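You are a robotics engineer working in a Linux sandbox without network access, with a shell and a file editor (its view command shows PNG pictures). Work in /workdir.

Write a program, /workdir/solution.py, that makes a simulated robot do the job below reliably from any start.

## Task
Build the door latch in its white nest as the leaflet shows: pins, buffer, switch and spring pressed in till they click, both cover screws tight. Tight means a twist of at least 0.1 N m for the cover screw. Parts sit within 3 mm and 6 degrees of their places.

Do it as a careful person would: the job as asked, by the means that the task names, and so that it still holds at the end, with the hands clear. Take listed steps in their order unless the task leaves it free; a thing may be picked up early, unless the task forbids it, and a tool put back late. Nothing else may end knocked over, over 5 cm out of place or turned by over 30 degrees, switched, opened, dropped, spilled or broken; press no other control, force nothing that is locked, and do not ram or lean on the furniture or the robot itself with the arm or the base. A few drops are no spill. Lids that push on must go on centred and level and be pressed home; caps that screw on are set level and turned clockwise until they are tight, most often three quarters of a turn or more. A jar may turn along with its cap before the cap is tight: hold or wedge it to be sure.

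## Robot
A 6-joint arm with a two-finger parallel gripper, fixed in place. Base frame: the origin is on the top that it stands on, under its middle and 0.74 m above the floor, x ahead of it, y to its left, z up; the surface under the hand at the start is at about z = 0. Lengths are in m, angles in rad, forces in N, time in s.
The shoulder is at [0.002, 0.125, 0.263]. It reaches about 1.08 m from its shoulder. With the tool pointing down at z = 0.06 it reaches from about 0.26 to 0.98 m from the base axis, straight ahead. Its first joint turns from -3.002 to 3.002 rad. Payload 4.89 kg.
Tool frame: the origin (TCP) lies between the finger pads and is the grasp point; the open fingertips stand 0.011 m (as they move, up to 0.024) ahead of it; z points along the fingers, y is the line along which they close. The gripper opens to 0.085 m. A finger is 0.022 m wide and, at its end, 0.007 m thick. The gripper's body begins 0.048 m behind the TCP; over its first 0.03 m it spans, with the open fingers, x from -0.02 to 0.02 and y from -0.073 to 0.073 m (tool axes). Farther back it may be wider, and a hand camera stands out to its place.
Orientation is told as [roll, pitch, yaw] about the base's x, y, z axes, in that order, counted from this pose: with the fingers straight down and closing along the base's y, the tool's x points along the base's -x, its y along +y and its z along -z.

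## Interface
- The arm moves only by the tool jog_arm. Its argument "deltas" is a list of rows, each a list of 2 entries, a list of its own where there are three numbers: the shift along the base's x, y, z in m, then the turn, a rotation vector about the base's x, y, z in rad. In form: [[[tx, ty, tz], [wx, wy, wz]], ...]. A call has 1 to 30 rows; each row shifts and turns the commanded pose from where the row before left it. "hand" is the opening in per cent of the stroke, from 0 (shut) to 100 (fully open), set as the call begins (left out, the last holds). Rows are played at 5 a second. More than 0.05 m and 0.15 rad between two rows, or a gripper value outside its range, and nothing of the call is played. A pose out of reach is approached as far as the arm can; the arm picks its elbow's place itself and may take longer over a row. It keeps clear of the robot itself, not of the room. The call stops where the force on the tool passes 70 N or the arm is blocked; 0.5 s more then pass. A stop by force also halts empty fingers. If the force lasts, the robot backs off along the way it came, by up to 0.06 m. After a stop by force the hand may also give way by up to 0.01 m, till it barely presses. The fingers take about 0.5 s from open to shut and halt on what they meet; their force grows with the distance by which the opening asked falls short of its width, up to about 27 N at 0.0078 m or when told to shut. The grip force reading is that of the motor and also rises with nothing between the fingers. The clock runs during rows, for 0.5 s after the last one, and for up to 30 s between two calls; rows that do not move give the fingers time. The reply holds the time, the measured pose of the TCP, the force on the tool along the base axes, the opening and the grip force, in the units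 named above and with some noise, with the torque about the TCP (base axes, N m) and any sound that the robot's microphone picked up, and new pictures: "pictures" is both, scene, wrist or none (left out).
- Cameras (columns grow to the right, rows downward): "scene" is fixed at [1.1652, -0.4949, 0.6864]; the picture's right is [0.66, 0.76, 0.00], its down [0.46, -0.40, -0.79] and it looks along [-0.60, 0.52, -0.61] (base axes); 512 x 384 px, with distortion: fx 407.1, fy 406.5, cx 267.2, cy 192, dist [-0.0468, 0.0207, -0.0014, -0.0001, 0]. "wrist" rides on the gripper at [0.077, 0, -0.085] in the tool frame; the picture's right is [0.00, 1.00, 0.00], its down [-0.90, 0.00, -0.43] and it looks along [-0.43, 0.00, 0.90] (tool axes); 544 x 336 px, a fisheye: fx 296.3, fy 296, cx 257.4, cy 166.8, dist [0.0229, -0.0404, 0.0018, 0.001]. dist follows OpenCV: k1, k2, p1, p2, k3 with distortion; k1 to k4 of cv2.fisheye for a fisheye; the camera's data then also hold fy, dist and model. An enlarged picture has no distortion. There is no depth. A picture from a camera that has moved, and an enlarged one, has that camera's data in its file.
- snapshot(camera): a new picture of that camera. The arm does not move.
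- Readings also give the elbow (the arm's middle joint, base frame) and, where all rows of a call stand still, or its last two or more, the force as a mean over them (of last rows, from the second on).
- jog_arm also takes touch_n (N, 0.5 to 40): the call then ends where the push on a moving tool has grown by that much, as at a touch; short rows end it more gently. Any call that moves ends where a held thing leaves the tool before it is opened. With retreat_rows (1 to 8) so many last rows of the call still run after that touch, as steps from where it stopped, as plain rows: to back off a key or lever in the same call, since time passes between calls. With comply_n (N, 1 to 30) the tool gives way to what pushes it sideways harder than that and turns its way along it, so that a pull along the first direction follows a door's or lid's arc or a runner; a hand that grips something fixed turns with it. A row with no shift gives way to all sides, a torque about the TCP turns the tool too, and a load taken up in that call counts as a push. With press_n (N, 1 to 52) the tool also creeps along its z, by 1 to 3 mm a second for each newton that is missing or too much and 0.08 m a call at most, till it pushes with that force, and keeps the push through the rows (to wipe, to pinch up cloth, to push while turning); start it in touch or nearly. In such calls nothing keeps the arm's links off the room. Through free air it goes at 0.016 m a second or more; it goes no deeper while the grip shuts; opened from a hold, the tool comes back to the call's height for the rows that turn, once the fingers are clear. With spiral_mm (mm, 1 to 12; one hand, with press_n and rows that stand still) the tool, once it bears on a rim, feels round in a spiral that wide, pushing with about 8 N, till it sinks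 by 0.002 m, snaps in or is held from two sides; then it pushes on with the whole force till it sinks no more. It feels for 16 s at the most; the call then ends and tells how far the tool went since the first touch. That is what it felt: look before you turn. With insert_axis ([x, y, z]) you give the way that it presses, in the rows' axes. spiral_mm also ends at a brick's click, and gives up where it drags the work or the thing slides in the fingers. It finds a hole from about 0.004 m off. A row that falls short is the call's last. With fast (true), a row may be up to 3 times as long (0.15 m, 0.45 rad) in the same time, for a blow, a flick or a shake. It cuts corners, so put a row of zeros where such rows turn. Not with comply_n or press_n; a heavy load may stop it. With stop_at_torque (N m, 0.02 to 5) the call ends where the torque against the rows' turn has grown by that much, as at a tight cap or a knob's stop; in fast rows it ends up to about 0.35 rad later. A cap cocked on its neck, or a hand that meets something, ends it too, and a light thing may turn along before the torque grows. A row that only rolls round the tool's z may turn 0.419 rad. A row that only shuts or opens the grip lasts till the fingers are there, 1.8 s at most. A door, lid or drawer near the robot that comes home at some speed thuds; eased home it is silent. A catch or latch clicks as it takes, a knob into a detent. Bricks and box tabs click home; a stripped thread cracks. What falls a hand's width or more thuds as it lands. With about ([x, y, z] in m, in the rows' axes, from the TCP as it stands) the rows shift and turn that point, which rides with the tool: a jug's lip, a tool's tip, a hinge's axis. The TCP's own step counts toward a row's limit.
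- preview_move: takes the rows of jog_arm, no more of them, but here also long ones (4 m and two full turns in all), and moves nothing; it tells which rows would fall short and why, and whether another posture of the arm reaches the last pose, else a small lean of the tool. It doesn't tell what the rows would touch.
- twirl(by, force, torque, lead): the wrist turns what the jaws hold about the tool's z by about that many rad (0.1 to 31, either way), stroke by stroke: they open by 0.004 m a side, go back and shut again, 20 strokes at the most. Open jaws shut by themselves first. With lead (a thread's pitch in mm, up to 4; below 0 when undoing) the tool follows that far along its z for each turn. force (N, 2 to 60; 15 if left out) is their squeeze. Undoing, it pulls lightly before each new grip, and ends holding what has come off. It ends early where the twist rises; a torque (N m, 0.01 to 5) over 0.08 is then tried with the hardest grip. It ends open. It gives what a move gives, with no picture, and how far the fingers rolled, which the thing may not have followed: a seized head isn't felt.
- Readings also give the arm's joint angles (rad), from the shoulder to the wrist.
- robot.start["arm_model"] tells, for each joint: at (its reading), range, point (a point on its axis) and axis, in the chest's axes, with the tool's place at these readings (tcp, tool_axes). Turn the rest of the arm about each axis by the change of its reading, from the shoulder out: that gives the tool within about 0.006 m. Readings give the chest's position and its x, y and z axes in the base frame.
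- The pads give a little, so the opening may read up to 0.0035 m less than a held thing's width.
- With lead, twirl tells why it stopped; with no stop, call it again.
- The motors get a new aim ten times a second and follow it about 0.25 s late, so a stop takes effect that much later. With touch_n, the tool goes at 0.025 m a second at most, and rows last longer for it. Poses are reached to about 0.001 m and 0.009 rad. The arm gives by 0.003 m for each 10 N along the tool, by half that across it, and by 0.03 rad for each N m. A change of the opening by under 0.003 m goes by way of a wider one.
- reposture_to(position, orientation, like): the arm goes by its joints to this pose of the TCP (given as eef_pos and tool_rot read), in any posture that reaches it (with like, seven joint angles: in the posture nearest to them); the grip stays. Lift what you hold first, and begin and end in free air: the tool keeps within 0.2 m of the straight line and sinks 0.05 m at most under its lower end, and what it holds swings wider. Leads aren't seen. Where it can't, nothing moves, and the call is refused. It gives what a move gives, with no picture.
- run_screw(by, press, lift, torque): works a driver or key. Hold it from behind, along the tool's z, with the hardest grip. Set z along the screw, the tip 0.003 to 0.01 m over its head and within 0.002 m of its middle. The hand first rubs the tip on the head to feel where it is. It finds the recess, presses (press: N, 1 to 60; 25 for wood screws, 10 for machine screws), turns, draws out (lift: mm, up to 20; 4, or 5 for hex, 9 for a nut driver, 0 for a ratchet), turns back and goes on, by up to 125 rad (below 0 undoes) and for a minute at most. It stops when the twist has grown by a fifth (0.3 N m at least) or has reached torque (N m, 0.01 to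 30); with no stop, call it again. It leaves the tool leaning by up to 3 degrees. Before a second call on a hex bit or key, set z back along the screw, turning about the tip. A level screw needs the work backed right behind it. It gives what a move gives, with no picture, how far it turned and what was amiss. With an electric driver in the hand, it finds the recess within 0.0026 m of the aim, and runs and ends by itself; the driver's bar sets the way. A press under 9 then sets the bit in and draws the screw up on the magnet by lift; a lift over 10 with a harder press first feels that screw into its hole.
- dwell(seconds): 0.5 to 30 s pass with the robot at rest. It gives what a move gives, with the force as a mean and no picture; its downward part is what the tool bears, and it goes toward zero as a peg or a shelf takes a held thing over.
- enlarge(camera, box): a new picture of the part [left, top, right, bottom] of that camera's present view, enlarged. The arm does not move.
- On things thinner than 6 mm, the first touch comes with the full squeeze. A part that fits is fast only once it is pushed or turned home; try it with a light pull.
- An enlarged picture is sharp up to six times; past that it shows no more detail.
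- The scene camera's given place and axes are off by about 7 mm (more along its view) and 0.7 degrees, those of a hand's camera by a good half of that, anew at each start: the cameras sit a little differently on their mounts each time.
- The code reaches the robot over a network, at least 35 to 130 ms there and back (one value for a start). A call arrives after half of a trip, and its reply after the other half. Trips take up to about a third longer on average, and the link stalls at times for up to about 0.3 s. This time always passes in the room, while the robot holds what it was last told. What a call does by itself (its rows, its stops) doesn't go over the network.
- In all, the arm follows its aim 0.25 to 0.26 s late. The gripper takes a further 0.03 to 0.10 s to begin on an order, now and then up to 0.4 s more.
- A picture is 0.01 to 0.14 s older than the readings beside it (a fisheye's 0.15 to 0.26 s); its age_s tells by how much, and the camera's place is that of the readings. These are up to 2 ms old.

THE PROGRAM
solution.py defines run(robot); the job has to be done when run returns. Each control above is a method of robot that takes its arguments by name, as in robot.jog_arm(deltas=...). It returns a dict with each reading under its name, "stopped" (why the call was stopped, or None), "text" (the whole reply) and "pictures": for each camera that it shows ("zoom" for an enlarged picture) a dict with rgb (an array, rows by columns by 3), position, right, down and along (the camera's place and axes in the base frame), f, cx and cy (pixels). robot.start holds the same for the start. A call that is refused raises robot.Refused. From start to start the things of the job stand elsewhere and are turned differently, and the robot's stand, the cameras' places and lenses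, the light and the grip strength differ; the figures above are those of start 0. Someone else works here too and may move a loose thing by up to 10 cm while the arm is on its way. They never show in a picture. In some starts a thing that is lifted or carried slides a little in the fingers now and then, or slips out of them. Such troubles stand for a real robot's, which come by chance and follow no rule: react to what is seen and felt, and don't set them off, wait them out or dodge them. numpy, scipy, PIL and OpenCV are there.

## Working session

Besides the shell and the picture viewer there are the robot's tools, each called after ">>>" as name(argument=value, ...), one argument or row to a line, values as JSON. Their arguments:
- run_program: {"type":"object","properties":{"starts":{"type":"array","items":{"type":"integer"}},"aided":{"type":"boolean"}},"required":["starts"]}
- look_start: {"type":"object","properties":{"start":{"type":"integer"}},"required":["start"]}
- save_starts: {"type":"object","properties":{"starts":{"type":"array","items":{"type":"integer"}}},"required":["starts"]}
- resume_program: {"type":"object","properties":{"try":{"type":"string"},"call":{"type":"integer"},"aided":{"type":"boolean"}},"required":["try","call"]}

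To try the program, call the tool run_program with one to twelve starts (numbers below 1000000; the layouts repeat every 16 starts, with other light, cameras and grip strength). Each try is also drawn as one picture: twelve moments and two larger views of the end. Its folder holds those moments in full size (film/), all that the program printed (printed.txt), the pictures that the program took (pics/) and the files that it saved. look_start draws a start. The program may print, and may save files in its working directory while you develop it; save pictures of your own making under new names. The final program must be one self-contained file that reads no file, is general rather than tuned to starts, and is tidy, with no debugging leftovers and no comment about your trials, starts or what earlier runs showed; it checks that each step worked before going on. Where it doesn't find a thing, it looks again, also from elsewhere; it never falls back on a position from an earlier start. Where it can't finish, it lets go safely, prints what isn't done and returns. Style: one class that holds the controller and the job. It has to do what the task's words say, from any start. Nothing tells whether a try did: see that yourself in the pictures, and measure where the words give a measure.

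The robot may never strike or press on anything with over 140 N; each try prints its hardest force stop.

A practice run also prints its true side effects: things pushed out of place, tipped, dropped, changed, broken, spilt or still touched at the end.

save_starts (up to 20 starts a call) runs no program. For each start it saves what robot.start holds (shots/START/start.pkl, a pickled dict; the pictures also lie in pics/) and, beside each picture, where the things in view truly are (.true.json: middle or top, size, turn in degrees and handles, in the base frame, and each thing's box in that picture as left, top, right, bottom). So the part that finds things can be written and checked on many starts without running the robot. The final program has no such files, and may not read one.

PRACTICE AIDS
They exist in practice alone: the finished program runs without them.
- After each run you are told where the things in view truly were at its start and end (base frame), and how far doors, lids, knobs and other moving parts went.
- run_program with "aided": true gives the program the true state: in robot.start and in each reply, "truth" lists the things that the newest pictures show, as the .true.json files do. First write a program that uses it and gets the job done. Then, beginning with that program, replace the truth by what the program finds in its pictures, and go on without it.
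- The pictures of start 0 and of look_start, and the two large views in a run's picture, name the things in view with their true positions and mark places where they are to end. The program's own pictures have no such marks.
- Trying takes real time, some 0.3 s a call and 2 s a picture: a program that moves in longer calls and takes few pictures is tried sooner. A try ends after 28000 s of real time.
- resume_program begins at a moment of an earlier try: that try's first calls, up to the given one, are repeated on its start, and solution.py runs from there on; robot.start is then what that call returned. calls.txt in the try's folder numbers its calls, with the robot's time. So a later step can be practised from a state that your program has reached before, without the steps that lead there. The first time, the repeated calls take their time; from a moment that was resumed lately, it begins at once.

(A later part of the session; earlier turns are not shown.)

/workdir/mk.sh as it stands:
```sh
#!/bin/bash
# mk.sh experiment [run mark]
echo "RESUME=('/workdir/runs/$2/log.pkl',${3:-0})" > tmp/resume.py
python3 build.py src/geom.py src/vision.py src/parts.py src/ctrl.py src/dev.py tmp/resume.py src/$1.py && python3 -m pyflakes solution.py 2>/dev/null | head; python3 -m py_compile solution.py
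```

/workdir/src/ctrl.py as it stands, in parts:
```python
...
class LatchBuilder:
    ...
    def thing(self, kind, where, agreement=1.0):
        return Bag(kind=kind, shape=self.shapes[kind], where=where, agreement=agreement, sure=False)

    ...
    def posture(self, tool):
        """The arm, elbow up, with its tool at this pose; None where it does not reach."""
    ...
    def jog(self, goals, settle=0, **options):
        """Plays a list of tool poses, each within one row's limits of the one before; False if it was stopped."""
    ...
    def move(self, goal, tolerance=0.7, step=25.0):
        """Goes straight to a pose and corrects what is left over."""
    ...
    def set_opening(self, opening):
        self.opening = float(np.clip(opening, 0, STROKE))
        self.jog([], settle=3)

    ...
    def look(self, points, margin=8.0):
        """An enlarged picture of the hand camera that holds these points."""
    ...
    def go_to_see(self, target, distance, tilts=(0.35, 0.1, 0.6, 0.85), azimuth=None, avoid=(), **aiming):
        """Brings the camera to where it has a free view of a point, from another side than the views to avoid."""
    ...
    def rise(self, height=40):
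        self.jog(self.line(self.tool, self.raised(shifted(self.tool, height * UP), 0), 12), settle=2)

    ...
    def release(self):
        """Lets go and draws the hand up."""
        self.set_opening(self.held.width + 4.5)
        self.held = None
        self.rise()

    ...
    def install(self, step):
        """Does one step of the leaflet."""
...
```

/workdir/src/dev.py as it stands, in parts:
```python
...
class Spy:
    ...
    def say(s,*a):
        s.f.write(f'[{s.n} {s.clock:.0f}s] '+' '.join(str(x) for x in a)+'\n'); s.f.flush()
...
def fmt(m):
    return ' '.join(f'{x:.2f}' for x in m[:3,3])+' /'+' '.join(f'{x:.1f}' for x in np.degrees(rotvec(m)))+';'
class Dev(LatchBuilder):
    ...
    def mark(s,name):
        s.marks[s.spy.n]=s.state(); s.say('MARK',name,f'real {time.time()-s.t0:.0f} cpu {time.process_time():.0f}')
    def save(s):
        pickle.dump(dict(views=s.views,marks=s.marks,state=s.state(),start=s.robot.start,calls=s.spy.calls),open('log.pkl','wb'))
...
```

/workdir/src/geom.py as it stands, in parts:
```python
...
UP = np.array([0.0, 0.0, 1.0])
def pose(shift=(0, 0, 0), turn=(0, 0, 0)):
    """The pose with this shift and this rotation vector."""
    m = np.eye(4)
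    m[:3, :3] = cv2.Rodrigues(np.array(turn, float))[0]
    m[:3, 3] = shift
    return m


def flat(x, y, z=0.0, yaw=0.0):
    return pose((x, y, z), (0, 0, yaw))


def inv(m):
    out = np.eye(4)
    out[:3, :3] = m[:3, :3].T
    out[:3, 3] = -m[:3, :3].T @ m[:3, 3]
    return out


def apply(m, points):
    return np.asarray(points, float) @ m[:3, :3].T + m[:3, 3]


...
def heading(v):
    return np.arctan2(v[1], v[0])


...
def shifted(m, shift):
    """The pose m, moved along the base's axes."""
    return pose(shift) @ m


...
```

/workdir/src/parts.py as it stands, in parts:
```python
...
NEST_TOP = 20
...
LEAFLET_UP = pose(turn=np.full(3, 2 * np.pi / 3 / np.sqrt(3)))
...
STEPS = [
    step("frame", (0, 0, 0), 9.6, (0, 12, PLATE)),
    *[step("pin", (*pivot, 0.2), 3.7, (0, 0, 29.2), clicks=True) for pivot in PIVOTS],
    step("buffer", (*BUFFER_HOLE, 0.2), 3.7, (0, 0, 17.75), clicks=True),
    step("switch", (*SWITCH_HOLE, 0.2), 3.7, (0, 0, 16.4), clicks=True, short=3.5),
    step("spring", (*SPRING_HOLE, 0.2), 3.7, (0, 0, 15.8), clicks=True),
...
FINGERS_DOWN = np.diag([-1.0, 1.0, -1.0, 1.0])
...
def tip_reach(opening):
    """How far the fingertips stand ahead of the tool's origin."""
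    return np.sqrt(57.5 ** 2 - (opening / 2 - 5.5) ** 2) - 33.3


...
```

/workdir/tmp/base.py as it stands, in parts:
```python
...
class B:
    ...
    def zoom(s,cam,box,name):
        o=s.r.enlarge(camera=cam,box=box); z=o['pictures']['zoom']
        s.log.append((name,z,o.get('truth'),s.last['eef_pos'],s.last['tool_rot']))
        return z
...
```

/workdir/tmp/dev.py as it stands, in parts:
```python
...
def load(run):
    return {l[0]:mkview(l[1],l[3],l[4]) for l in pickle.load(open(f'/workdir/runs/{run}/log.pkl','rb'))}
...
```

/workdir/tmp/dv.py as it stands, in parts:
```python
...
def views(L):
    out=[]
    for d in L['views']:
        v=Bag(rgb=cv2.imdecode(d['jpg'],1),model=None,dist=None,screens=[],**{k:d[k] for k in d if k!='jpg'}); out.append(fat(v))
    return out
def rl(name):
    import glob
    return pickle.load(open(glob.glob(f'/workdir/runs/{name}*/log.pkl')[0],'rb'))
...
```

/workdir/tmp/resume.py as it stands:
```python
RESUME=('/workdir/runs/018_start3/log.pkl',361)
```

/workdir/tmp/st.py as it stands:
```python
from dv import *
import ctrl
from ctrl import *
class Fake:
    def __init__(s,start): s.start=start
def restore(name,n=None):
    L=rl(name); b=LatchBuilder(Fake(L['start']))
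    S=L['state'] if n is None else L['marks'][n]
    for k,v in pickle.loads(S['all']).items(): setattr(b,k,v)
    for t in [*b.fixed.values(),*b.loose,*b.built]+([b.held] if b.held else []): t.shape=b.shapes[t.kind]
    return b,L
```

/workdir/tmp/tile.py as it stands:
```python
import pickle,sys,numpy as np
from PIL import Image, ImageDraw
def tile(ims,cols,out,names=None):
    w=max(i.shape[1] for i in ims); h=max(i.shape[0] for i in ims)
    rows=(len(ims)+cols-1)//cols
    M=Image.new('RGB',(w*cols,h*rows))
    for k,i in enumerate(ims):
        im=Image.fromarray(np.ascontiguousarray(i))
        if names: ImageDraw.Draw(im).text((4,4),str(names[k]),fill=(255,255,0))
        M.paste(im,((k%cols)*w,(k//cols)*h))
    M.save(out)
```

```bash
cd /workdir; cut -c1-700 runs/019_start3/trace.txt
```

```text
[362 647s] roll [0.354, 0.401, 0.0, 2.189, 2.573, 1.531, 0.086] 448.20 297.10 76.90 /24.1 -176.9 -3.1;
[365 649s] 448.20 298.60 76.70 /-24.1 178.3 0.2; [([0.448, 0.298, 0.048], [0.04, 0.056], 19.0, 0)]
[366 696s]     twirl {'by': 12.6, 'force': 15, 'torque': 0.2, 'lead': 1.0} | fingers rolled: 12.601 / strokes: 6 F [0.3, -1.1, -0.3] w 0.0176
[366 696s] clock: 696.2 / eef_pos: [0.4478, 0.298, 0.0747] / tool_rot: [-0.005, 0.0, 0.235] / ft_force: [0.3, -1.1, -0.3] / mean force: [0.05, 0.04, -0.13] / torque: [0.02, -0.02, 0.02] / width: 0.0176 / grasp_force: 0.0 / joint angles: [0.38, 0.408, 0.0, 2.192, 2.601, 1.576, 0.145] / elbow: [0.2137, 0.0715, 0.6517] / chest position: [0.0001, 0.0, 0.2633] / chest axes: [[1.0, 0.0, 0.0], [0.0, 1.0, 0.0], [0.0, 0.0, 1.0]] / fingers rolled: 12.601 / strokes: 6
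[366 696s] dict_keys(['stopped', 'clock', 'eef_pos', 'tool_rot', 'ft_force', 'mean force', 'torque', 'width', 'grasp_force', 'joint angles', 'elbow', 'chest position', 'chest axes', 'fingers rolled', 'strokes'])
[367 696s] 447.80 298.00 74.70 /-21.1 178.7 -0.4; [([0.448, 0.298, 0.046], [0.038, 0.054], 17.0, 0)]
[368 743s]     twirl {'by': 12.6, 'force': 15, 'torque': 0.2, 'lead': 1.0} | fingers rolled: 12.601 / strokes: 6 F [0.4, 0.5, 0.1] w 0.0176
[368 743s] clock: 743.0 / eef_pos: [0.4487, 0.298, 0.0719] / tool_rot: [-0.011, 0.002, 0.202] / ft_force: [0.4, 0.5, 0.1] / mean force: [-0.05, 0.04, 0.36] / torque: [0.02, -0.01, -0.01] / width: 0.0176 / grasp_force: 0.0 / joint angles: [0.382, 0.417, 0.0, 2.189, 2.602, 1.581, 0.18] / elbow: [0.2168, 0.0705, 0.6517] / chest position: [0.0001, 0.0, 0.2633] / chest axes: [[1.0, 0.0, 0.0], [0.0, 1.0, 0.0], [0.0, 0.0, 1.0]] / fingers rolled: 12.601 / strokes: 6
[368 743s] dict_keys(['stopped', 'clock', 'eef_pos', 'tool_rot', 'ft_force', 'mean force', 'torque', 'width', 'grasp_force', 'joint angles', 'elbow', 'chest position', 'chest axes', 'fingers rolled', 'strokes'])
[369 743s] 448.70 298.00 71.90 /18.1 -179.0 1.0; [([0.448, 0.298, 0.044], [0.036, 0.052], 15.0, 0)]
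[370 798s]     twirl {'by': 12.6, 'force': 15, 'torque': 0.2, 'lead': 1.0} | fingers rolled: 12.601 / strokes: 8 F [-1.1, 0.0, 0.0] w 0.0176
[370 798s] clock: 798.4 / eef_pos: [0.4478, 0.2981, 0.0717] / tool_rot: [-0.014, 0.003, 0.166] / ft_force: [-1.1, 0.0, 0.0] / mean force: [-0.09, 0.14, -0.32] / torque: [0.03, 0.05, -0.02] / width: 0.0176 / grasp_force: 0.0 / joint angles: [0.386, 0.419, 0.0, 2.187, 2.599, 1.585, 0.22] / elbow: [0.2173, 0.069, 0.6536] / chest position: [0.0001, 0.0, 0.2633] / chest axes: [[1.0, 0.0, 0.0], [0.0, 1.0, 0.0], [0.0, 0.0, 1.0]] / fingers rolled: 12.601 / strokes: 8
[370 798s] dict_keys(['stopped', 'clock', 'eef_pos', 'tool_rot', 'ft_force', 'mean force', 'torque', 'width', 'grasp_force', 'joint angles', 'elbow', 'chest position', 'chest axes', 'fingers rolled', 'strokes'])
[371 798s] 447.80 298.10 71.70 /14.9 -179.3 1.3; [([0.448, 0.298, 0.042], [0.034, 0.05], 8.0, 0)]
[372 812s]     twirl {'by': 12.6, 'force': 15, 'torque': 0.2, 'lead': 1.0} | fingers rolled: 0.367 / strokes: 1 / stopped: the grip shut on nothing F [0.0, 0.9, 0.3] w 0.0
[372 812s] clock: 812.4 / eef_pos: [0.4465, 0.2989, 0.074] / tool_rot: [-0.014, -0.007, -0.29] / ft_force: [0.0, 0.9, 0.3] / mean force: [0.47, 0.25, 0.66] / torque: [0.01, -0.01, 0.02] / width: 0.0 / grasp_force: 22.1 / joint angles: [0.387, 0.412, 0.0, 2.19, 2.599, 1.587, 0.679] / elbow: [0.2155, 0.0719, 0.6557] / chest position: [0.0001, 0.0, 0.2633] / chest axes: [[1.0, 0.0, 0.0], [0.0, 1.0, 0.0], [0.0, 0.0, 1.0]] / fingers rolled: 0.367 / strokes: 1 / stopped: the grip shut on nothing
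[372 812s] dict_keys(['stopped', 'clock', 'eef_pos', 'tool_rot', 'ft_force', 'mean force', 'torque', 'width', 'grasp_force', 'joint angles', 'elbow', 'chest position', 'chest axes', 'fingers rolled', 'strokes'])
[373 812s] 446.50 298.90 74.00 /26.0 177.8 -1.3; [([0.448, 0.298, 0.042], [0.034, 0.05], 8.0, 0)]
[374 815s]     twirl {'by': 12.6, 'force': 15, 'torque': 0.2, 'lead': 1.0} | fingers rolled: 0.0 / strokes: 0 / stopped: the jaws are shut, and hold nothing F [-0.2, 0.0, -0.5] w 0.0
[374 815s] clock: 814.6 / eef_pos: [0.4466, 0.2989, 0.074] / tool_rot: [-0.014, -0.007, -0.29] / ft_force: [-0.2, 0.0, -0.5] / mean force: [-0.17, 0.0, 0.51] / torque: [-0.02, -0.03, -0.02] / width: 0.0 / grasp_force: 22.1 / joint angles: [0.387, 0.412, 0.0, 2.19, 2.599, 1.587, 0.679] / elbow: [0.2155, 0.0719, 0.6557] / chest position: [0.0001, 0.0, 0.2633] / chest axes: [[1.0, 0.0, 0.0], [0.0, 1.0, 0.0], [0.0, 0.0, 1.0]] / fingers rolled: 0.0 / strokes: 0 / stopped: the jaws are shut, and hold nothing
[374 815s] dict_keys(['stopped', 'clock', 'eef_pos', 'tool_rot', 'ft_force', 'mean force', 'torque', 'width', 'grasp_force', 'joint angles', 'elbow', 'chest position', 'chest axes', 'fingers rolled', 'strokes'])
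[375 815s] 446.60 298.90 74.00 /26.0 177.8 -1.3; [([0.448, 0.298, 0.042], [0.034, 0.05], 8.0, 0)]
```

```bash
cd /workdir; ls -t tmp/*.png | head -40; grep -l leaflet runs/00*/printed.txt 2>/dev/null | head; ls runs/00[2-7]*/pics | head -80; cat runs/019_start3/calls.txt | tail -15 | cut -c1-200
```

```text
tmp/o.png
tmp/a.png
tmp/b.png
tmp/p1.png
tmp/p0.png
tmp/p3.png
tmp/p2.png
tmp/l3.png
tmp/l2.png
tmp/l1.png
tmp/m2.png
tmp/m1.png
tmp/m0.png
runs/003_start0/printed.txt
runs/002_start1/pics:
000_scene.json
000_scene.png
000_wrist.json
000_wrist.png

runs/003_start0/pics:
000_scene.json
000_scene.png
000_wrist.json
000_wrist.png
001_zoom.json
001_zoom.png

runs/004_start0/pics:
000_scene.json
000_scene.png
000_wrist.json
000_wrist.png
001_zoom.json
001_zoom.png
003_wrist.json
003_wrist.png
004_zoom.json
004_zoom.png
005_zoom.json
005_zoom.png
006_zoom.json
006_zoom.png
007_zoom.json
007_zoom.png
008_zoom.json
008_zoom.png
009_zoom.json
009_zoom.png
010_zoom.json
010_zoom.png
011_zoom.json
011_zoom.png
012_zoom.json
012_zoom.png
013_zoom.json
013_zoom.png
014_zoom.json
014_zoom.png
015_zoom.json
015_zoom.png

runs/005_start0/pics:
000_scene.json
000_scene.png
000_wrist.json
000_wrist.png
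003_zoom.json
003_zoom.png
004_zoom.json
004_zoom.png
005_zoom.json
005_zoom.png
006_zoom.json
006_zoom.png
007_zoom.json
007_zoom.png
008_zoom.json
008_zoom.png
009_zoom.json
009_zoom.png
010_zoom.json
010_zoom.png
014_wrist.json
014_wrist.png
015_zoom.json
015_zoom.png
016_zoom.json
016_zoom.png
017_zoom.json
017_zoom.png
018_zoom.json
018_zoom.png
019_zoom.json
361 645.4 s jog_arm
362 646.8 s jog_arm
363 648.2 s jog_arm
364 649.4 s jog_arm
365 649.5 s enlarge
366 696.2 s twirl
367 696.3 s enlarge
368 743.0 s twirl
369 743.1 s enlarge
370 798.4 s twirl
371 798.5 s enlarge
372 812.4 s twirl
373 812.5 s enlarge
374 814.6 s twirl
375 814.7 s enlarge
```

View /workdir/runs/004_start0/pics/001_zoom.png

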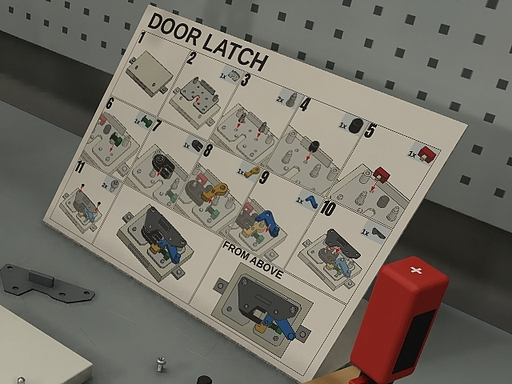

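View /workdir/runs/019_start3/film.png

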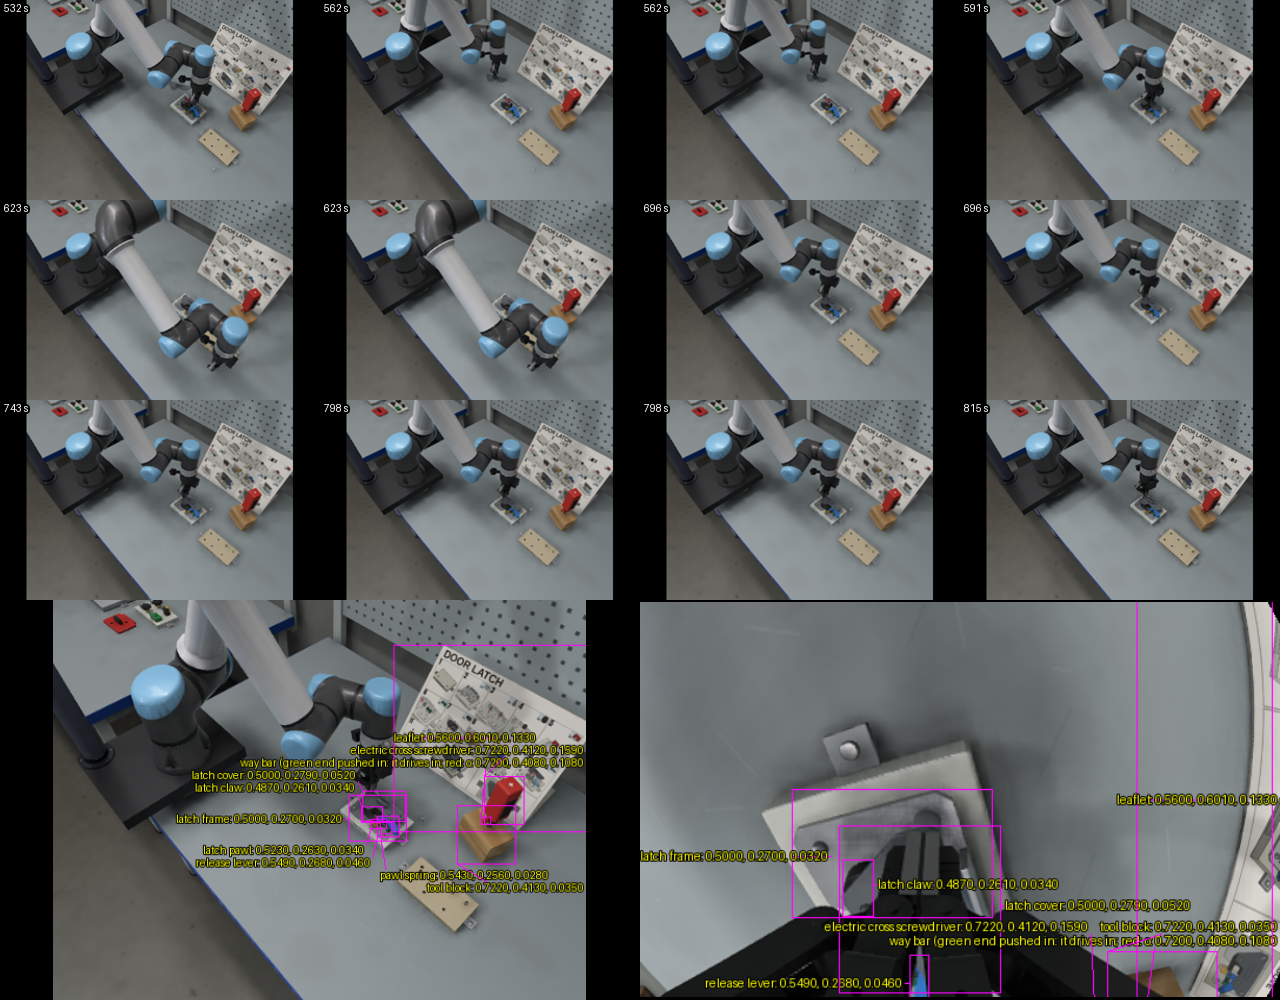

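```bash
cd /workdir; cat > src/x_d.py <<'E'
def run(robot):
    b=Dev(robot); say=b.say
    def tr(k): return [(t['centre'],t['foot_top_z'],t['yaw'],t['tilt']) for t in b.spy.truth or [] if k in t['name']][:1]
    def rd(): return (fmt(b.tool),b.force,b.reply['torque'],b.width,b.reply['grasp_force'],b.reply['joint angles'][-1],round(time.time()-b.t0))
    try:
        seat=b.fixed["nest"].where @ flat(0, 0, NEST_TOP) @ STEPS[10].seat
        b.held=None; b.set_opening(17)
        z=20+25.8+tip_reach(11)
        up=flat(*seat[:2,3],z,heading(b.tool[:3,0])+np.pi)@FINGERS_DOWN
        def rolls(a,c,dz0,dz1):
            n=int(np.ceil(abs(c-a)/0.14))
            return [shifted(up,(dz0+(dz1-dz0)*k/n)*UP)@flat(0,0,0,a+(c-a)*k/n) for k in range(1,n+1)]
        b.move(shifted(up,1.2*UP)); b.jog(rolls(0,-2,1.2,1.2),1); a=-2
        for k in range(13):
            b.move(shifted(up,1.0*UP)@flat(0,0,0,-2),0.5)
            b.set_opening(0); say('grip',rd())
            ok=b.jog(rolls(-2,2,1.0,0.4),1,stop_at_torque=0.08); say('turned',ok,rd())
            if not ok: break
            b.set_opening(17); b.jog(rolls(2,-2,0.4,1.0),1)
        b.mark('snug')
        b.jog([],3); say('still',rd())
        for tq in (0.12,0.16,0.2,0.3):
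            b.set_opening(17); b.move(shifted(up,1.0*UP)@flat(0,0,0,-1),0.5); b.look([seat[:3,3]+15*UP],20); say(tr('cover screw'))
            b.jog([],4,press_n=3); say('pressed',rd())
            b.set_opening(9); b.set_opening(0); say('grip',rd())
            t=b.tool
            ok=b.jog([t@flat(0,0,0,0.04*k) for k in range(1,25)],1,stop_at_torque=tq); say('turned',tq,ok,rd(),fmt(inv(t)@b.tool))
            b.jog([],2); say('still',rd())
        b.set_opening(17); b.rise(); b.look([seat[:3,3]+15*UP],20); say(tr('cover screw'))
    except Exception:
        say(traceback.format_exc())
    b.save()
E
./mk.sh x_d 018_start3 361
```

```text
(no output)
```

>>> resume_program(
  try="018_start3",
  call=361,
  aided=true,
)

```text
start 3: the program ran to its end; ended at 933 s after 121 calls; force stops 0; side effects: none; picture: runs/020_start3/film.png
truly, at the start (base frame, m): latch frame middle [0.364, 0.047, 0.012], turned -175.0 degrees; latch claw middle [0.413, 0.166, 0.008], turned -23.0 degrees; latch pawl middle [0.15, 0.338, 0.008], turned -10.0 degrees; release lever middle [0.238, 0.303, 0.01], turned 52.0 degrees; latch cover middle [0.359, 0.342, 0.009], turned 27.0 degrees; pivot pin middle [0.552, 0.155, 0.015], turned 24.0 degrees; pivot pin middle [0.486, 0.451, 0.015], turned 134.0 degrees; rubber buffer middle [0.583, 0.399, 0.009], turned 121.0 degrees; micro switch middle [0.515, 0.376, 0.008], turned -60.0 degrees; pawl spring middle [0.741, 0.145, 0.007], turned -165.0 degrees; cover screw middle [0.788, 0.121, 0.008], turned 6.0 degrees; leaflet middle [0.56, 0.601, 0.133], turned 0.0 degrees
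truly, at the end (base frame, m): latch frame middle [0.5, 0.27, 0.032], turned 0.0 degrees; latch claw middle [0.487, 0.261, 0.034], turned 1.0 degrees; latch pawl middle [0.523, 0.263, 0.034], turned -2.0 degrees; release lever middle [0.549, 0.269, 0.046], turned -1.0 degrees; latch cover middle [0.5, 0.278, 0.052], turned 0.0 degrees; pivot pin middle [0.474, 0.262, 0.035], turned -19.0 degrees; pawl spring middle [0.543, 0.256, 0.028], turned 0.0 degrees; cover screw middle [0.448, 0.298, 0.042], turned -1.0 degrees; cover screw middle [0.581, 0.354, 0.008], turned -15.0 degrees; way bar (green end pushed in: it drives in; red: o middle [0.72, 0.408, 0.108], slid to 0.005 (shut -0.005, open 0.005); electric cross screwdriver middle [0.722, 0.412, 0.159], turned -18.0 degrees; tool block middle [0.722, 0.413, 0.035], turned -18.0 degrees; leaflet middle [0.56, 0.601, 0.133], turned 0.0 degrees
truly, parts that move: way bar (green end pushed in: it drives in; red: o slides from -5 (shut) to 5 (open) mm: 5 at the start, 5 to 5 on the way, 5 at the end
```

```bash
cd /workdir; sed 's/array//g' runs/020_start3/trace.txt | cut -c1-260
```

```text
[367 656s] grip ('448.20 298.20 70.50 /162.8 -75.9 0.1;', ([-1.4, -1.7,  0.5]), [-0.01, 0.06, 0.01], 10.8, 26.7, -1.888, 13)
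[368 664s] turned True ('448.00 298.20 70.40 /136.3 117.2 -0.8;', ([ 0.4, -5.7,  0.2]), [-0.02, 0.01, 0.01], 10.5, 26.6, 2.105, 34)
[373 677s] grip ('447.70 298.70 70.50 /163.3 -75.5 -0.1;', ([-0.8, -1.8,  0.8]), [-0.02, 0.02, 0.0], 11.0, 27.1, -1.897, 46)
[374 686s] turned True ('448.00 297.50 70.70 /-136.8 -117.0 0.3;', ([ 0.4, -0.8,  0. ]), [0.01, 0.0, 0.0], 11.0, 26.6, 2.103, 68)
[381 701s] grip ('447.90 298.30 71.60 /-162.9 76.2 0.6;', ([-0.4,  0.5,  0.2]), [0.01, 0.01, 0.0], 10.8, 26.7, -1.894, 75)
[382 708s] turned True ('447.70 297.70 70.60 /136.5 117.0 0.3;', ([ 0.4,  0. , -0.2]), [-0.03, -0.02, -0.04], 10.8, 26.8, 2.101, 87)
[389 722s] grip ('447.40 298.40 71.10 /162.9 -75.9 0.0;', ([0.5, 0.7, 0.3]), [-0.03, 0.01, 0.01], 10.6, 26.7, -1.89, 100)
[390 729s] turned True ('447.80 297.60 70.50 /137.0 116.2 -0.7;', ([ 1.5, -5.8,  0.2]), [-0.11, -0.05, 0.0], 10.6, 26.5, 2.117, 112)
[397 743s] grip ('448.10 297.70 71.90 /163.0 -75.6 0.3;', ([-0.2,  1. ,  0.5]), [0.01, 0.0, 0.0], 11.0, 27.0, -1.894, 120)
[398 750s] turned True ('448.40 298.50 71.10 /-137.3 -116.2 -0.1;', ([-0.5, -0.5,  3.5]), [0.04, 0.0, 0.01], 11.0, 26.7, 2.114, 132)
[405 764s] grip ('448.20 298.00 71.40 /163.1 -75.6 -0.3;', ([ 0.6,  0.3, -0.6]), [0.06, -0.01, -0.03], 10.200000000000001, 27.0, -1.895, 149)
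[406 771s] turned True ('448.00 298.60 70.50 /136.9 116.6 -0.3;', ([ 3.4, -2.1,  0.5]), [0.03, -0.07, -0.01], 10.200000000000001, 27.1, 2.112, 162)
[411 782s] grip ('448.00 297.50 71.00 /-162.9 75.7 0.4;', ([-1.5, -2. , -0.6]), [-0.02, 0.01, 0.01], 10.7, 26.9, -1.899, 178)
[412 789s] turned True ('448.00 298.00 70.70 /136.8 116.5 -0.2;', ([ 0.3, -4.9,  0.9]), [-0.15, 0.01, 0.01], 9.9, 26.5, 2.112, 189)
[419 803s] grip ('447.80 298.60 70.40 /-163.1 75.9 0.2;', ([ 0. , -0.8,  0.3]), [-0.06, -0.06, -0.02], 10.6, 27.1, -1.895, 199)
[420 810s] turned True ('448.50 297.90 70.40 /137.2 116.4 -0.6;', ([-2.4, -1.8, -0.5]), [-0.05, 0.03, 0.0], 10.6, 26.9, 2.114, 215)
[427 825s] grip ('448.40 297.90 70.50 /163.4 -75.3 0.2;', ([ 0.3, -0.5,  0.6]), [0.0, 0.01, 0.0], 10.4, 26.9, -1.899, 228)
[428 832s] turned True ('448.40 298.20 70.30 /137.0 116.7 -0.4;', ([-0.2, -0.6,  0.3]), [-0.02, 0.0, 0.0], 10.4, 27.2, 2.108, 247)
[434 844s] grip ('448.30 298.20 71.10 /163.2 -75.6 0.1;', ([-1.3, -0.9,  0.8]), [-0.01, 0.03, 0.0], 10.3, 26.7, -1.897, 259)
[435 849s]     jog_arm {'stop_at_torque': 0.08} | stopped in row 19: the torque grew by the amount asked; the commanded pose is now the measured one F [-0.2, 0.3, 0.2] w 0.0103
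[435 849s] turned False ('448.60 298.40 70.60 /-20.6 -178.8 0.4;', ([-0.2,  0.3,  0.2]), [0.01, 0.03, -0.06], 10.3, 26.6, 0.609, 268)
[435 849s] MARK snug real 268 cpu 1
[436 850s] still ('448.60 298.40 70.60 /-20.2 -178.8 0.6;', ([-0.3,  0.7, -0.1]), [-0.03, -0.05, -0.03], 10.3, 26.3, 0.606, 271)
[442 858s] [([0.448, 0.298, 0.042], [0.034, 0.05], 13.0, 0)]
[443 860s] pressed ('448.90 298.00 70.20 /-106.8 144.6 0.0;', ([-0.3, -0.5,  2.5]), [-0.06, 0.0, -0.03], 16.9, 0.0, -0.895, 279)
[445 862s] grip ('448.40 298.20 70.30 /-106.8 144.6 0.0;', ([-0.1, -0.4,  3.3]), [0.05, 0.05, 0.04], 10.4, 25.8, -0.895, 285)
[446 870s] turned 0.12 True ('448.80 298.10 70.30 /27.9 -177.8 -0.3;', ([0.5, 0.2, 3.9]), [-0.03, -0.03, 0.03], 10.4, 26.3, 0.065, 299) -0.02 -0.41 0.00 /-0.2 0.1 55.1;
[447 871s] still ('448.80 298.10 70.30 /27.9 -177.8 -0.3;', ([1. , 0. , 3.5]), [-0.04, 0.0, 0.03], 10.4, 25.4, 0.065, 301)
[452 878s] [([0.448, 0.298, 0.042], [0.034, 0.05], 3.0, 0)]
[453 879s] pressed ('448.30 298.60 70.10 /106.6 -145.0 -0.0;', ([-0.7,  0.1,  3.4]), [-0.02, -0.03, 0.04], 17.2, 0.2, -0.89, 315)
[455 882s] grip ('448.30 298.50 70.20 /107.2 -144.5 0.1;', ([-1.5, -0.9,  2.9]), [0.0, 0.05, -0.03], 10.200000000000001, 25.2, -0.897, 320)
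[456 890s] turned 0.16 True ('448.60 298.20 70.30 /-28.3 177.6 0.2;', ([ 1. , -0.5,  3.1]), [0.03, 0.02, 0.04], 10.200000000000001, 25.7, 0.061, 333) 0.20 -0.37 -0.10 /-0.1 -0.4 55.0;
[457 891s] still ('448.60 298.20 70.30 /-28.1 177.6 0.2;', ([-0.5, -0.8,  3.2]), [-0.01, 0.05, 0.03], 10.200000000000001, 25.2, 0.061, 336)
[463 898s] [([0.448, 0.298, 0.042], [0.034, 0.05], 1.0, 0)]
[464 900s] pressed ('448.50 297.70 70.30 /-106.9 144.8 -0.1;', ([-0.7, -0.2,  3.1]), [0.0, -0.03, -0.04], 17.1, 0.0, -0.894, 348)
[466 902s] grip ('448.20 297.70 70.40 /-106.2 145.3 -0.1;', ([-0.6, -1.3,  3.3]), [0.02, 0.04, -0.02], 10.3, 24.8, -0.885, 354)
[467 909s] turned 0.2 True ('448.60 297.90 70.50 /-27.5 177.7 0.4;', ([-1.3, -0.5,  3.1]), [-0.02, -0.05, 0.04], 10.3, 25.0, 0.068, 368) -0.31 -0.32 -0.10 /-0.2 -0.2 54.7;
[468 910s] still ('448.60 297.90 70.50 /-27.5 177.7 0.4;', ([-1. , -0.4,  4.6]), [0.03, 0.04, 0.06], 10.3, 24.7, 0.068, 370)
[474 918s] [([0.448, 0.298, 0.042], [0.034, 0.05], 0.0, 0)]
[475 919s] pressed ('448.90 297.70 70.10 /-107.2 144.6 0.4;', ([-0.1, -0.8,  1.9]), [-0.01, -0.01, 0.02], 17.0, 0.1, -0.902, 385)
[477 922s] grip ('448.60 297.90 70.20 /107.2 -144.5 -0.3;', ([-1.2,  0. ,  5.7]), [-0.05, 0.03, 0.0], 10.3, 23.6, -0.901, 391)
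[478 928s] turned 0.3 True ('449.10 297.90 70.20 /28.3 -177.6 0.2;', ([ 2. , -1.8,  6. ]), [-0.06, -0.05, 0.03], 10.3, 24.9, 0.061, 405) -0.15 -0.48 -0.00 /0.2 0.2 55.0;
[479 929s] still ('449.10 297.90 70.10 /28.3 -177.6 0.2;', ([ 2. , -2.3,  5.7]), [-0.06, -0.01, 0.03], 10.3, 24.5, 0.063, 407)
[482 932s] [([0.448, 0.298, 0.042], [0.034, 0.05], -1.0, 0)]
```

```bash
cd /workdir; python3 - <<'E'
import json,glob
for s in range(16):
    try: T=json.load(open(f'shots/{s}/pics/000_scene.true.json'))['things']
    except Exception as e: print(s,'none'); continue
    d={t['name'][:28]:t for t in T}
    if s==3:
        for t in T:
            if 'driver' in t['name'] or 'bar' in t['name'] or 'block' in t['name']: print(t)
    print(s,[(t['name'][:7],t.get('centre') or t.get('top'),t.get('yaw'),t.get('tilt'),{k:v for k,v in t.items() if k in('slid','at','position','joint','value')}) for t in T if t['name'].endswith('screwdriver') or 'bar' in t['name'] or 'block' in t['name'] or 'nest' in t['name']])
E
```

```text
0 []
1 []
2 [('electri', [0.813, 0.316, 0.159], -32.0, 0, {}), ('way bar', [0.811, 0.312, 0.108], None, None, {})]
3 []
4 [('electri', [0.957, 0.144, 0.159], 19.0, 0, {})]
5 [('electri', [0.772, -0.418, 0.159], -18.0, 0, {}), ('way bar', [0.771, -0.422, 0.108], None, None, {})]
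6 []
7 []
8 [('electri', [0.08, -0.318, 0.159], 68.0, 0, {}), ('way bar', [0.084, -0.32, 0.109], None, None, {})]
9 [('electri', [0.74, 0.388, 0.159], -8.0, 0, {}), ('way bar', [0.74, 0.383, 0.108], None, None, {}), ('tool bl', [0.741, 0.389, 0.035], -8.0, 0, {})]
10 []
11 none
12 []
13 []
14 []
15 []
```

```bash
cd /workdir; python3 - <<'E'
import json,glob,pickle,sys
sys.path.insert(0,'tmp')
for t in json.load(open('shots/9/pics/000_scene.true.json'))['things']:
    if 'driver' in t['name'] or 'bar' in t['name'] or 'block' in t['name']: print(t)
for s in (2,5,8):
  for t in json.load(open(f'shots/{s}/pics/000_scene.true.json'))['things']:
    if 'bar' in t['name']: print(s,t)
from dv import *
for s in (0,1,2,3,4,5,6,8,9,10,13,14):
    try:
        W=pickle.load(open(f'tmp/world{s}.pkl','rb'))['fixed']; N=W['nest']; D=W['driver']
        print(s,'nest',fmt(N),'driver',fmt(D),'r',round(np.linalg.norm(D[:2,3])),'in nest',fmt(inv(N)@D), 'leaflet in nest',fmt(inv(N)@W['leaflet']@inv(LEAFLET_UP)))
    except Exception as e: print(s,e)
E
ls runs/005_start0/pics runs/006_start0/pics runs/007_start7/pics | wc -l; cat runs/005_start0/printed.txt runs/006_start0/printed.txt | cut -c1-150 | head -30
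```

```text
{'name': 'electric cross screwdriver', 'centre': [0.74, 0.388, 0.159], 'size': [0.042, 0.042, 0.134], 'yaw': -8.0, 'tilt': 0, 'foot_top_z': [0.092, 0.226], 'box': [416, 179, 460, 243]}
{'name': 'way bar (green end pushed in: it drives in; red: o', 'centre': [0.74, 0.383, 0.108], 'moves': 'slides', 'axis': [-0.15, -0.99, -0.01], 'now': 0.005, 'shut_open': [-0.005, 0.005], 'box': [412, 233, 423, 240]}
{'name': 'electric cross screwdriver shaft', 'centre': [0.74, 0.389, 0.055], 'moves': 'turns', 'axis': [0.0, -0.01, 1.0], 'pivot': [0.741, 0.389, 0.006], 'now': -0.0, 'shut_open': [0.0, 360.0], 'box': [421, 242, 427, 250]}
{'name': 'tool block', 'centre': [0.741, 0.389, 0.035], 'size': [0.105, 0.07, 0.07], 'yaw': -8.0, 'tilt': 0, 'foot_top_z': [0.0, 0.07], 'box': [390, 228, 454, 294]}
2 {'name': 'way bar (green end pushed in: it drives in; red: o', 'centre': [0.811, 0.312, 0.108], 'moves': 'slides', 'axis': [-0.54, -0.84, -0.01], 'now': 0.005, 'shut_open': [-0.005, 0.005], 'box': [409, 222, 431, 227]}
5 {'name': 'way bar (green end pushed in: it drives in; red: o', 'centre': [0.771, -0.422, 0.108], 'moves': 'slides', 'axis': [-0.32, -0.95, -0.01], 'now': 0.005, 'shut_open': [-0.005, 0.005], 'box': [444, 264, 456, 276]}
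8 {'name': 'way bar (green end pushed in: it drives in; red: o', 'centre': [0.084, -0.32, 0.109], 'moves': 'slides', 'axis': [0.93, -0.38, -0.01], 'now': 0.005, 'shut_open': [-0.005, 0.005], 'box': [379, 216, 402, 222]}
0 nest 600.16 119.85 0.00 /-0.00 -0.00 0.04; driver 924.72 268.41 -0.00 /0.00 -0.00 163.71; r 963 in nest 324.68 148.31 -0.00 /0.00 -0.00 163.67; leaflet in nest 39.84 326.84 -0.00 /0.00 0.00 -4.69;
1 nest 449.80 170.01 0.03 /-0.00 -0.00 0.50; driver 761.30 292.45 -0.00 /-0.00 -0.00 21.57; r 816 in nest 312.56 119.69 -0.03 /-0.00 -0.00 21.06; leaflet in nest 49.35 332.86 -0.03 /0.00 0.00 -0.13;
2 nest 499.89 219.89 0.02 /-0.00 0.00 0.08; driver 814.15 316.62 -0.00 /0.00 -0.00 147.40; r 874 in nest 314.39 96.31 -0.02 /0.00 -0.00 147.33; leaflet in nest -33.80 310.96 -0.02 /0.00 -0.00 0.05;
3 nest 500.11 270.13 0.02 /0.00 -0.00 -0.05; driver 719.09 414.74 -0.00 /-0.00 0.00 161.31; r 830 in nest 218.86 144.80 -0.02 /0.00 0.00 161.36; leaflet in nest 68.20 333.71 -0.02 /-0.00 0.00 0.27;
4 nest 599.79 70.09 0.01 /-0.00 -0.00 0.35; driver 955.98 145.18 0.00 /0.00 -0.00 19.26; r 967 in nest 356.64 72.90 -0.01 /0.00 -0.00 18.91; leaflet in nest 73.65 307.11 -0.01 /0.00 0.00 -14.84;
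5 nest 438.42 -268.59 0.00 /-0.00 0.00 -45.26; driver 772.49 -417.08 -0.00 /-0.00 -0.00 161.03; r 878 in nest 340.62 132.78 -0.00 /0.00 0.00 -153.71; leaflet in nest -59.43 338.72 -0.00 /-0.00 0.00 0.37;
6 nest 549.83 220.08 0.04 /0.00 0.00 -0.15; driver 834.41 349.96 -0.00 /-0.00 0.00 172.31; r 905 in nest 284.25 130.61 -0.04 /-0.00 0.00 172.46; leaflet in nest 173.17 298.77 -0.04 /-0.00 -0.00 0.78;
8 nest 228.98 -599.65 0.02 /-0.00 -0.00 89.48; driver 79.23 -316.63 -0.00 /-0.00 0.00 67.54; r 326 in nest 281.65 152.30 -0.02 /0.00 0.00 -21.94; leaflet in nest -18.36 367.75 -0.02 /0.00 0.00 0.99;
9 nest 499.90 270.05 0.02 /0.00 -0.00 0.59; driver 733.93 388.35 -0.00 /0.00 -0.00 170.63; r 830 in nest 235.25 115.87 -0.02 /0.00 -0.00 170.03; leaflet in nest 12.78 332.09 -0.02 /-0.00 0.00 1.52;
10 nest 197.78 579.73 0.03 /0.00 -0.00 44.89; driver 242.50 845.00 -0.00 /0.00 -0.00 27.01; r 879 in nest 218.90 156.37 -0.03 /-0.00 0.00 -17.88; leaflet in nest 13.11 336.22 -0.03 /-0.00 0.00 -4.37;
13 nest 549.70 270.01 0.01 /-0.00 -0.00 0.49; driver 765.10 331.21 0.00 /-0.00 -0.00 169.03; r 834 in nest 215.91 59.37 -0.01 /-0.00 -0.00 168.55; leaflet in nest 76.05 351.61 -0.01 /0.00 0.00 -3.28;
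14 nest 599.84 220.21 0.03 /-0.00 0.00 0.52; driver 918.57 325.49 -0.00 /0.00 -0.00 7.12; r 975 in nest 319.66 102.42 -0.03 /0.00 -0.00 6.61; leaflet in nest 48.73 277.73 -0.03 /-0.00 -0.00 -4.35;
275
```

```bash
cd /workdir/tmp; python3 - <<'E'
from st import *
b,L=restore('020_start3'); print(b.arm)
for z in (180,200,230,250,260,280,300):
    print(z,[max(r for r in range(600,1200) if b.posture(pose((r*np.cos(.3),r*np.sin(.3),z),(np.radians(l)*np.sin(.3),-np.radians(l)*np.cos(.3),0))@FINGERS_DOWN)) for l in (0,3,5,8,12)])
import glob
for r in ('005_start0','006_start0','007_start7','004_start0'):
    fs=sorted(glob.glob(f'/workdir/runs/{r}/pics/*zoom.png')); sc=[]
    for f in fs:
        im=cv2.imread(f).astype(int); sc.append((((im[...,2]>2*im[...,1])&(im[...,2]>70)).mean().round(3),f[-12:]))
    print(r,sorted(sc)[::-1][:5])
E
```

```text
namespace(foot=array([ 60.1,   0. , 263.3]), offset=np.float64(133.96839), upper=np.float64(425.0492688809991), fore=np.float64(392.0085962010521), wrist=np.float64(100.06178000000006), hand=np.float64(242.07534999999996))
180 [960, 974, 983, 996, 1013]
200 [956, 970, 979, 992, 1009]
230 [949, 963, 972, 985, 1003]
250 [943, 957, 966, 980, 998]
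260 [940, 954, 964, 978, 996]
280 [934, 948, 958, 972, 990]
300 [927, 941, 951, 965, 984]
005_start0 [(np.float64(0.019), '019_zoom.png'), (np.float64(0.002), '017_zoom.png'), (np.float64(0.002), '005_zoom.png'), (np.float64(0.001), '018_zoom.png'), (np.float64(0.001), '016_zoom.png')]
006_start0 [(np.float64(0.034), '182_zoom.png'), (np.float64(0.033), '176_zoom.png'), (np.float64(0.013), '270_zoom.png'), (np.float64(0.001), '264_zoom.png'), (np.float64(0.001), '259_zoom.png')]
007_start7 [(np.float64(0.114), '158_zoom.png'), (np.float64(0.099), '152_zoom.png'), (np.float64(0.092), '154_zoom.png'), (np.float64(0.088), '150_zoom.png'), (np.float64(0.072), '147_zoom.png')]
004_start0 [(np.float64(0.035), '001_zoom.png'), (np.float64(0.002), '009_zoom.png'), (np.float64(0.002), '006_zoom.png'), (np.float64(0.001), '012_zoom.png'), (np.float64(0.001), '011_zoom.png')]
```

```bash
cd /workdir/tmp; python3 - <<'E'
import cv2,numpy as np
fs=['007_start7/pics/158','007_start7/pics/152','007_start7/pics/154','007_start7/pics/147','006_start0/pics/182','006_start0/pics/176']
im=[cv2.resize(cv2.imread(f'/workdir/runs/{f}_zoom.png'),(480,480)) for f in fs]
cv2.imwrite('o.png',np.vstack([np.hstack(im[:3]),np.hstack(im[3:])]))
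E
```

```text
(no output)
```

View /workdir/tmp/o.png

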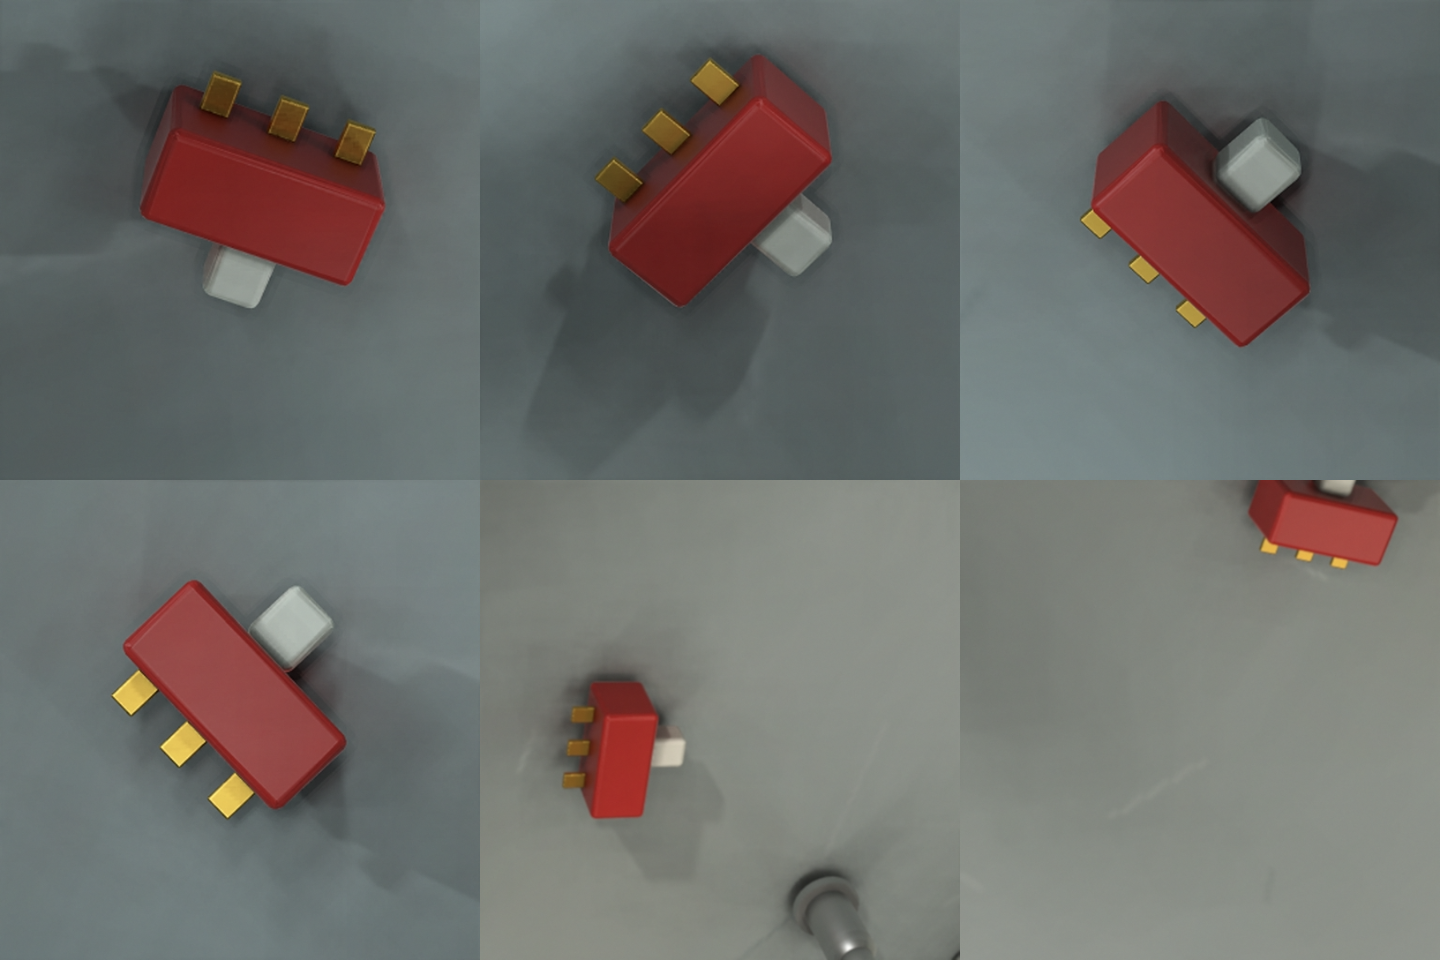

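```bash
cd /workdir; cat > src/x_d.py <<'E'
def run(robot):
    b=Dev(robot); say=b.say
    def tr(k): return [{a:v for a,v in t.items() if a not in('box','size')} for t in b.spy.truth or [] if any(x in t['name'] for x in k)]
    try:
        seat=lambda k: b.fixed["nest"].where @ flat(0, 0, NEST_TOP+6) @ STEPS[k].seat
        b.release(); b.built.append(b.thing('screw',seat(10)))
        b.tag='screw'; b.install(STEPS[11]); b.release(); b.built.append(b.thing('screw',seat(11))); b.look([seat(11)[:3,3]+15*UP],20); say(tr(['cover screw']))
        b.mark('screws'); b.tag='driver'; b.opening=60
        D=b.fixed['driver'].where; say(fmt(D)); c=apply(D,(0,0,150)); out=heading(c-b.arm.foot)
        for az,tilt,dist in ((0,0.9,260),(-1.2,0.9,260),(1.2,0.8,260),(0,0.3,300),(-0.6,1.2,240)):
            if b.go_to_see(c,dist,(tilt,),out+az): b.look(apply(D,b.shapes['driver'].hull),5)
        say(tr(['driver','bar','block']))
        b.mark('seen')
    except Exception:
        say(traceback.format_exc())
    b.save()
E
./mk.sh x_d 018_start3 361
```

```text
(no output)
```

>>> resume_program(
  try="018_start3",
  call=361,
  aided=true,
)

```text
start 3: the program ran to its end; ended at 710 s after 34 calls; force stops 0; side effects: none; picture: runs/021_start3/film.png
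truly, at the start (base frame, m): latch frame middle [0.364, 0.047, 0.012], turned -175.0 degrees; latch claw middle [0.413, 0.166, 0.008], turned -23.0 degrees; latch pawl middle [0.15, 0.338, 0.008], turned -10.0 degrees; release lever middle [0.238, 0.303, 0.01], turned 52.0 degrees; latch cover middle [0.359, 0.342, 0.009], turned 27.0 degrees; pivot pin middle [0.552, 0.155, 0.015], turned 24.0 degrees; pivot pin middle [0.486, 0.451, 0.015], turned 134.0 degrees; rubber buffer middle [0.583, 0.399, 0.009], turned 121.0 degrees; micro switch middle [0.515, 0.376, 0.008], turned -60.0 degrees; pawl spring middle [0.741, 0.145, 0.007], turned -165.0 degrees; cover screw middle [0.788, 0.121, 0.008], turned 6.0 degrees; leaflet middle [0.56, 0.601, 0.133], turned 0.0 degrees
truly, at the end (base frame, m): latch frame middle [0.5, 0.27, 0.032], turned 0.0 degrees; latch claw middle [0.487, 0.261, 0.034], turned 0.0 degrees; latch pawl middle [0.523, 0.263, 0.034], turned -2.0 degrees; release lever middle [0.549, 0.269, 0.046], turned -1.0 degrees; latch cover middle [0.5, 0.279, 0.051], turned 0.0 degrees; pivot pin middle [0.528, 0.28, 0.035], turned 117.0 degrees; pawl spring middle [0.543, 0.256, 0.028], turned 0.0 degrees; cover screw middle [0.552, 0.298, 0.048], turned -30.0 degrees; electric cross screwdriver middle [0.722, 0.412, 0.159], turned -18.0 degrees; way bar (green end pushed in: it drives in; red: o middle [0.72, 0.408, 0.108], slid to 0.005 (shut -0.005, open 0.005); electric cross screwdriver shaft middle [0.722, 0.413, 0.055], turned to -0.0 degrees (shut 0.0, open 360.0); tool block middle [0.722, 0.413, 0.035], turned -18.0 degrees; leaflet middle [0.56, 0.601, 0.133], turned 0.0 degrees
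truly, parts that move: way bar (green end pushed in: it drives in; red: o slides from -5 (shut) to 5 (open) mm: 5 at the start, 5 to 5 on the way, 5 at the end; electric cross screwdriver shaft turns from 0 (shut) to 360 (open) degrees: -0 at the start, -0 to -0 on the way, -0 at the end
```

```bash
cd /workdir; sed 's/array//g' runs/021_start3/trace.txt | cut -c1-900; cd tmp; python3 - <<'E'
from dv import *
L=rl('021_start3'); V=[v for v in views(L) if v.tag=='driver']
im=[cv2.resize(v.rgb,(520,520)) for v in (V*2)[:6]]
cv2.imwrite('o.png',cv2.cvtColor(np.vstack([np.hstack(im[:3]),np.hstack(im[3:])]),cv2.COLOR_RGB2BGR))
E
```

```text
[368 658s] plan screw 580.99 354.09 -0.04 /-0.0 -0.0 1.5; 24 (3.6, '0.00 0.00 37.50 /0.0 180.0 0.0;', 20) 4.4
[374 674s] pick True 10.8
[376 677s] hold -0.10 0.24 0.03 /0.3 -0.9 0.0; 0.7930761026315134
[381 684s]     jog_arm {'touch_n': 5} | stopped in row 8: the force on the tool changed by as much as was asked; the commanded pose now lies on the row's line, as far along as the tool got F [-0.2, 0.1, 1.2] w 0.0108
[382 688s]     jog_arm {'press_n': 7, 'spiral_mm': 3, 'insert_axis': [0, 0, -1]} | the tool went since the first touch: [0.0004, -0.0007, -0.0003] / stopped in row 3: it sank and bears again, or is held from two sides; the commanded pose is now the measured one F [-0.9, 1.9, 1.3] w 0.0108
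[382 688s] lower True -0.19 -0.02 5.40 /0.4 -0.2 0.1; [-0.9  1.9  1.3] False
[385 691s] [{'name': 'cover screw', 'centre': [0.448, 0.298, 0.048], 'yaw': 19.0, 'tilt': 0, 'foot_top_z': [0.04, 0.056]}, {'name': 'cover screw', 'centre': [0.552, 0.298, 0.048], 'yaw': -30.0, 'tilt': 0, 'foot_top_z': [0.04, 0.056]}]
[385 691s] MARK screws real 46 cpu 7
[385 691s] 722.19 413.91 -0.00 /0.0 0.0 161.9;
[395 710s] [{'name': 'electric cross screwdriver', 'centre': [0.722, 0.412, 0.159], 'yaw': -18.0, 'tilt': 0, 'foot_top_z': [0.092, 0.226]}, {'name': 'way bar (green end pushed in: it drives in; red: o', 'centre': [0.72, 0.408, 0.108], 'moves': 'slides', 'axis': [-0.31, -0.95, -0.01], 'now': 0.005, 'shut_open': [-0.005, 0.005]}, {'name': 'electric cross screwdriver shaft', 'centre': [0.722, 0.413, 0.055], 'moves': 'turns', 'axis': [0.0, -0.01, 1.0], 'pivot': [0.722, 0.413, 0.006], 'now': -0.0, 'shut_open': [0.0, 360.0]}, {'name': 'tool block', 'centre': [0.722, 0.413, 0.035], 'yaw': -18.0, 'tilt': 0, 'foot_top_z': [0.0, 0.07]}]
[395 710s] MARK seen real 65 cpu 7
```

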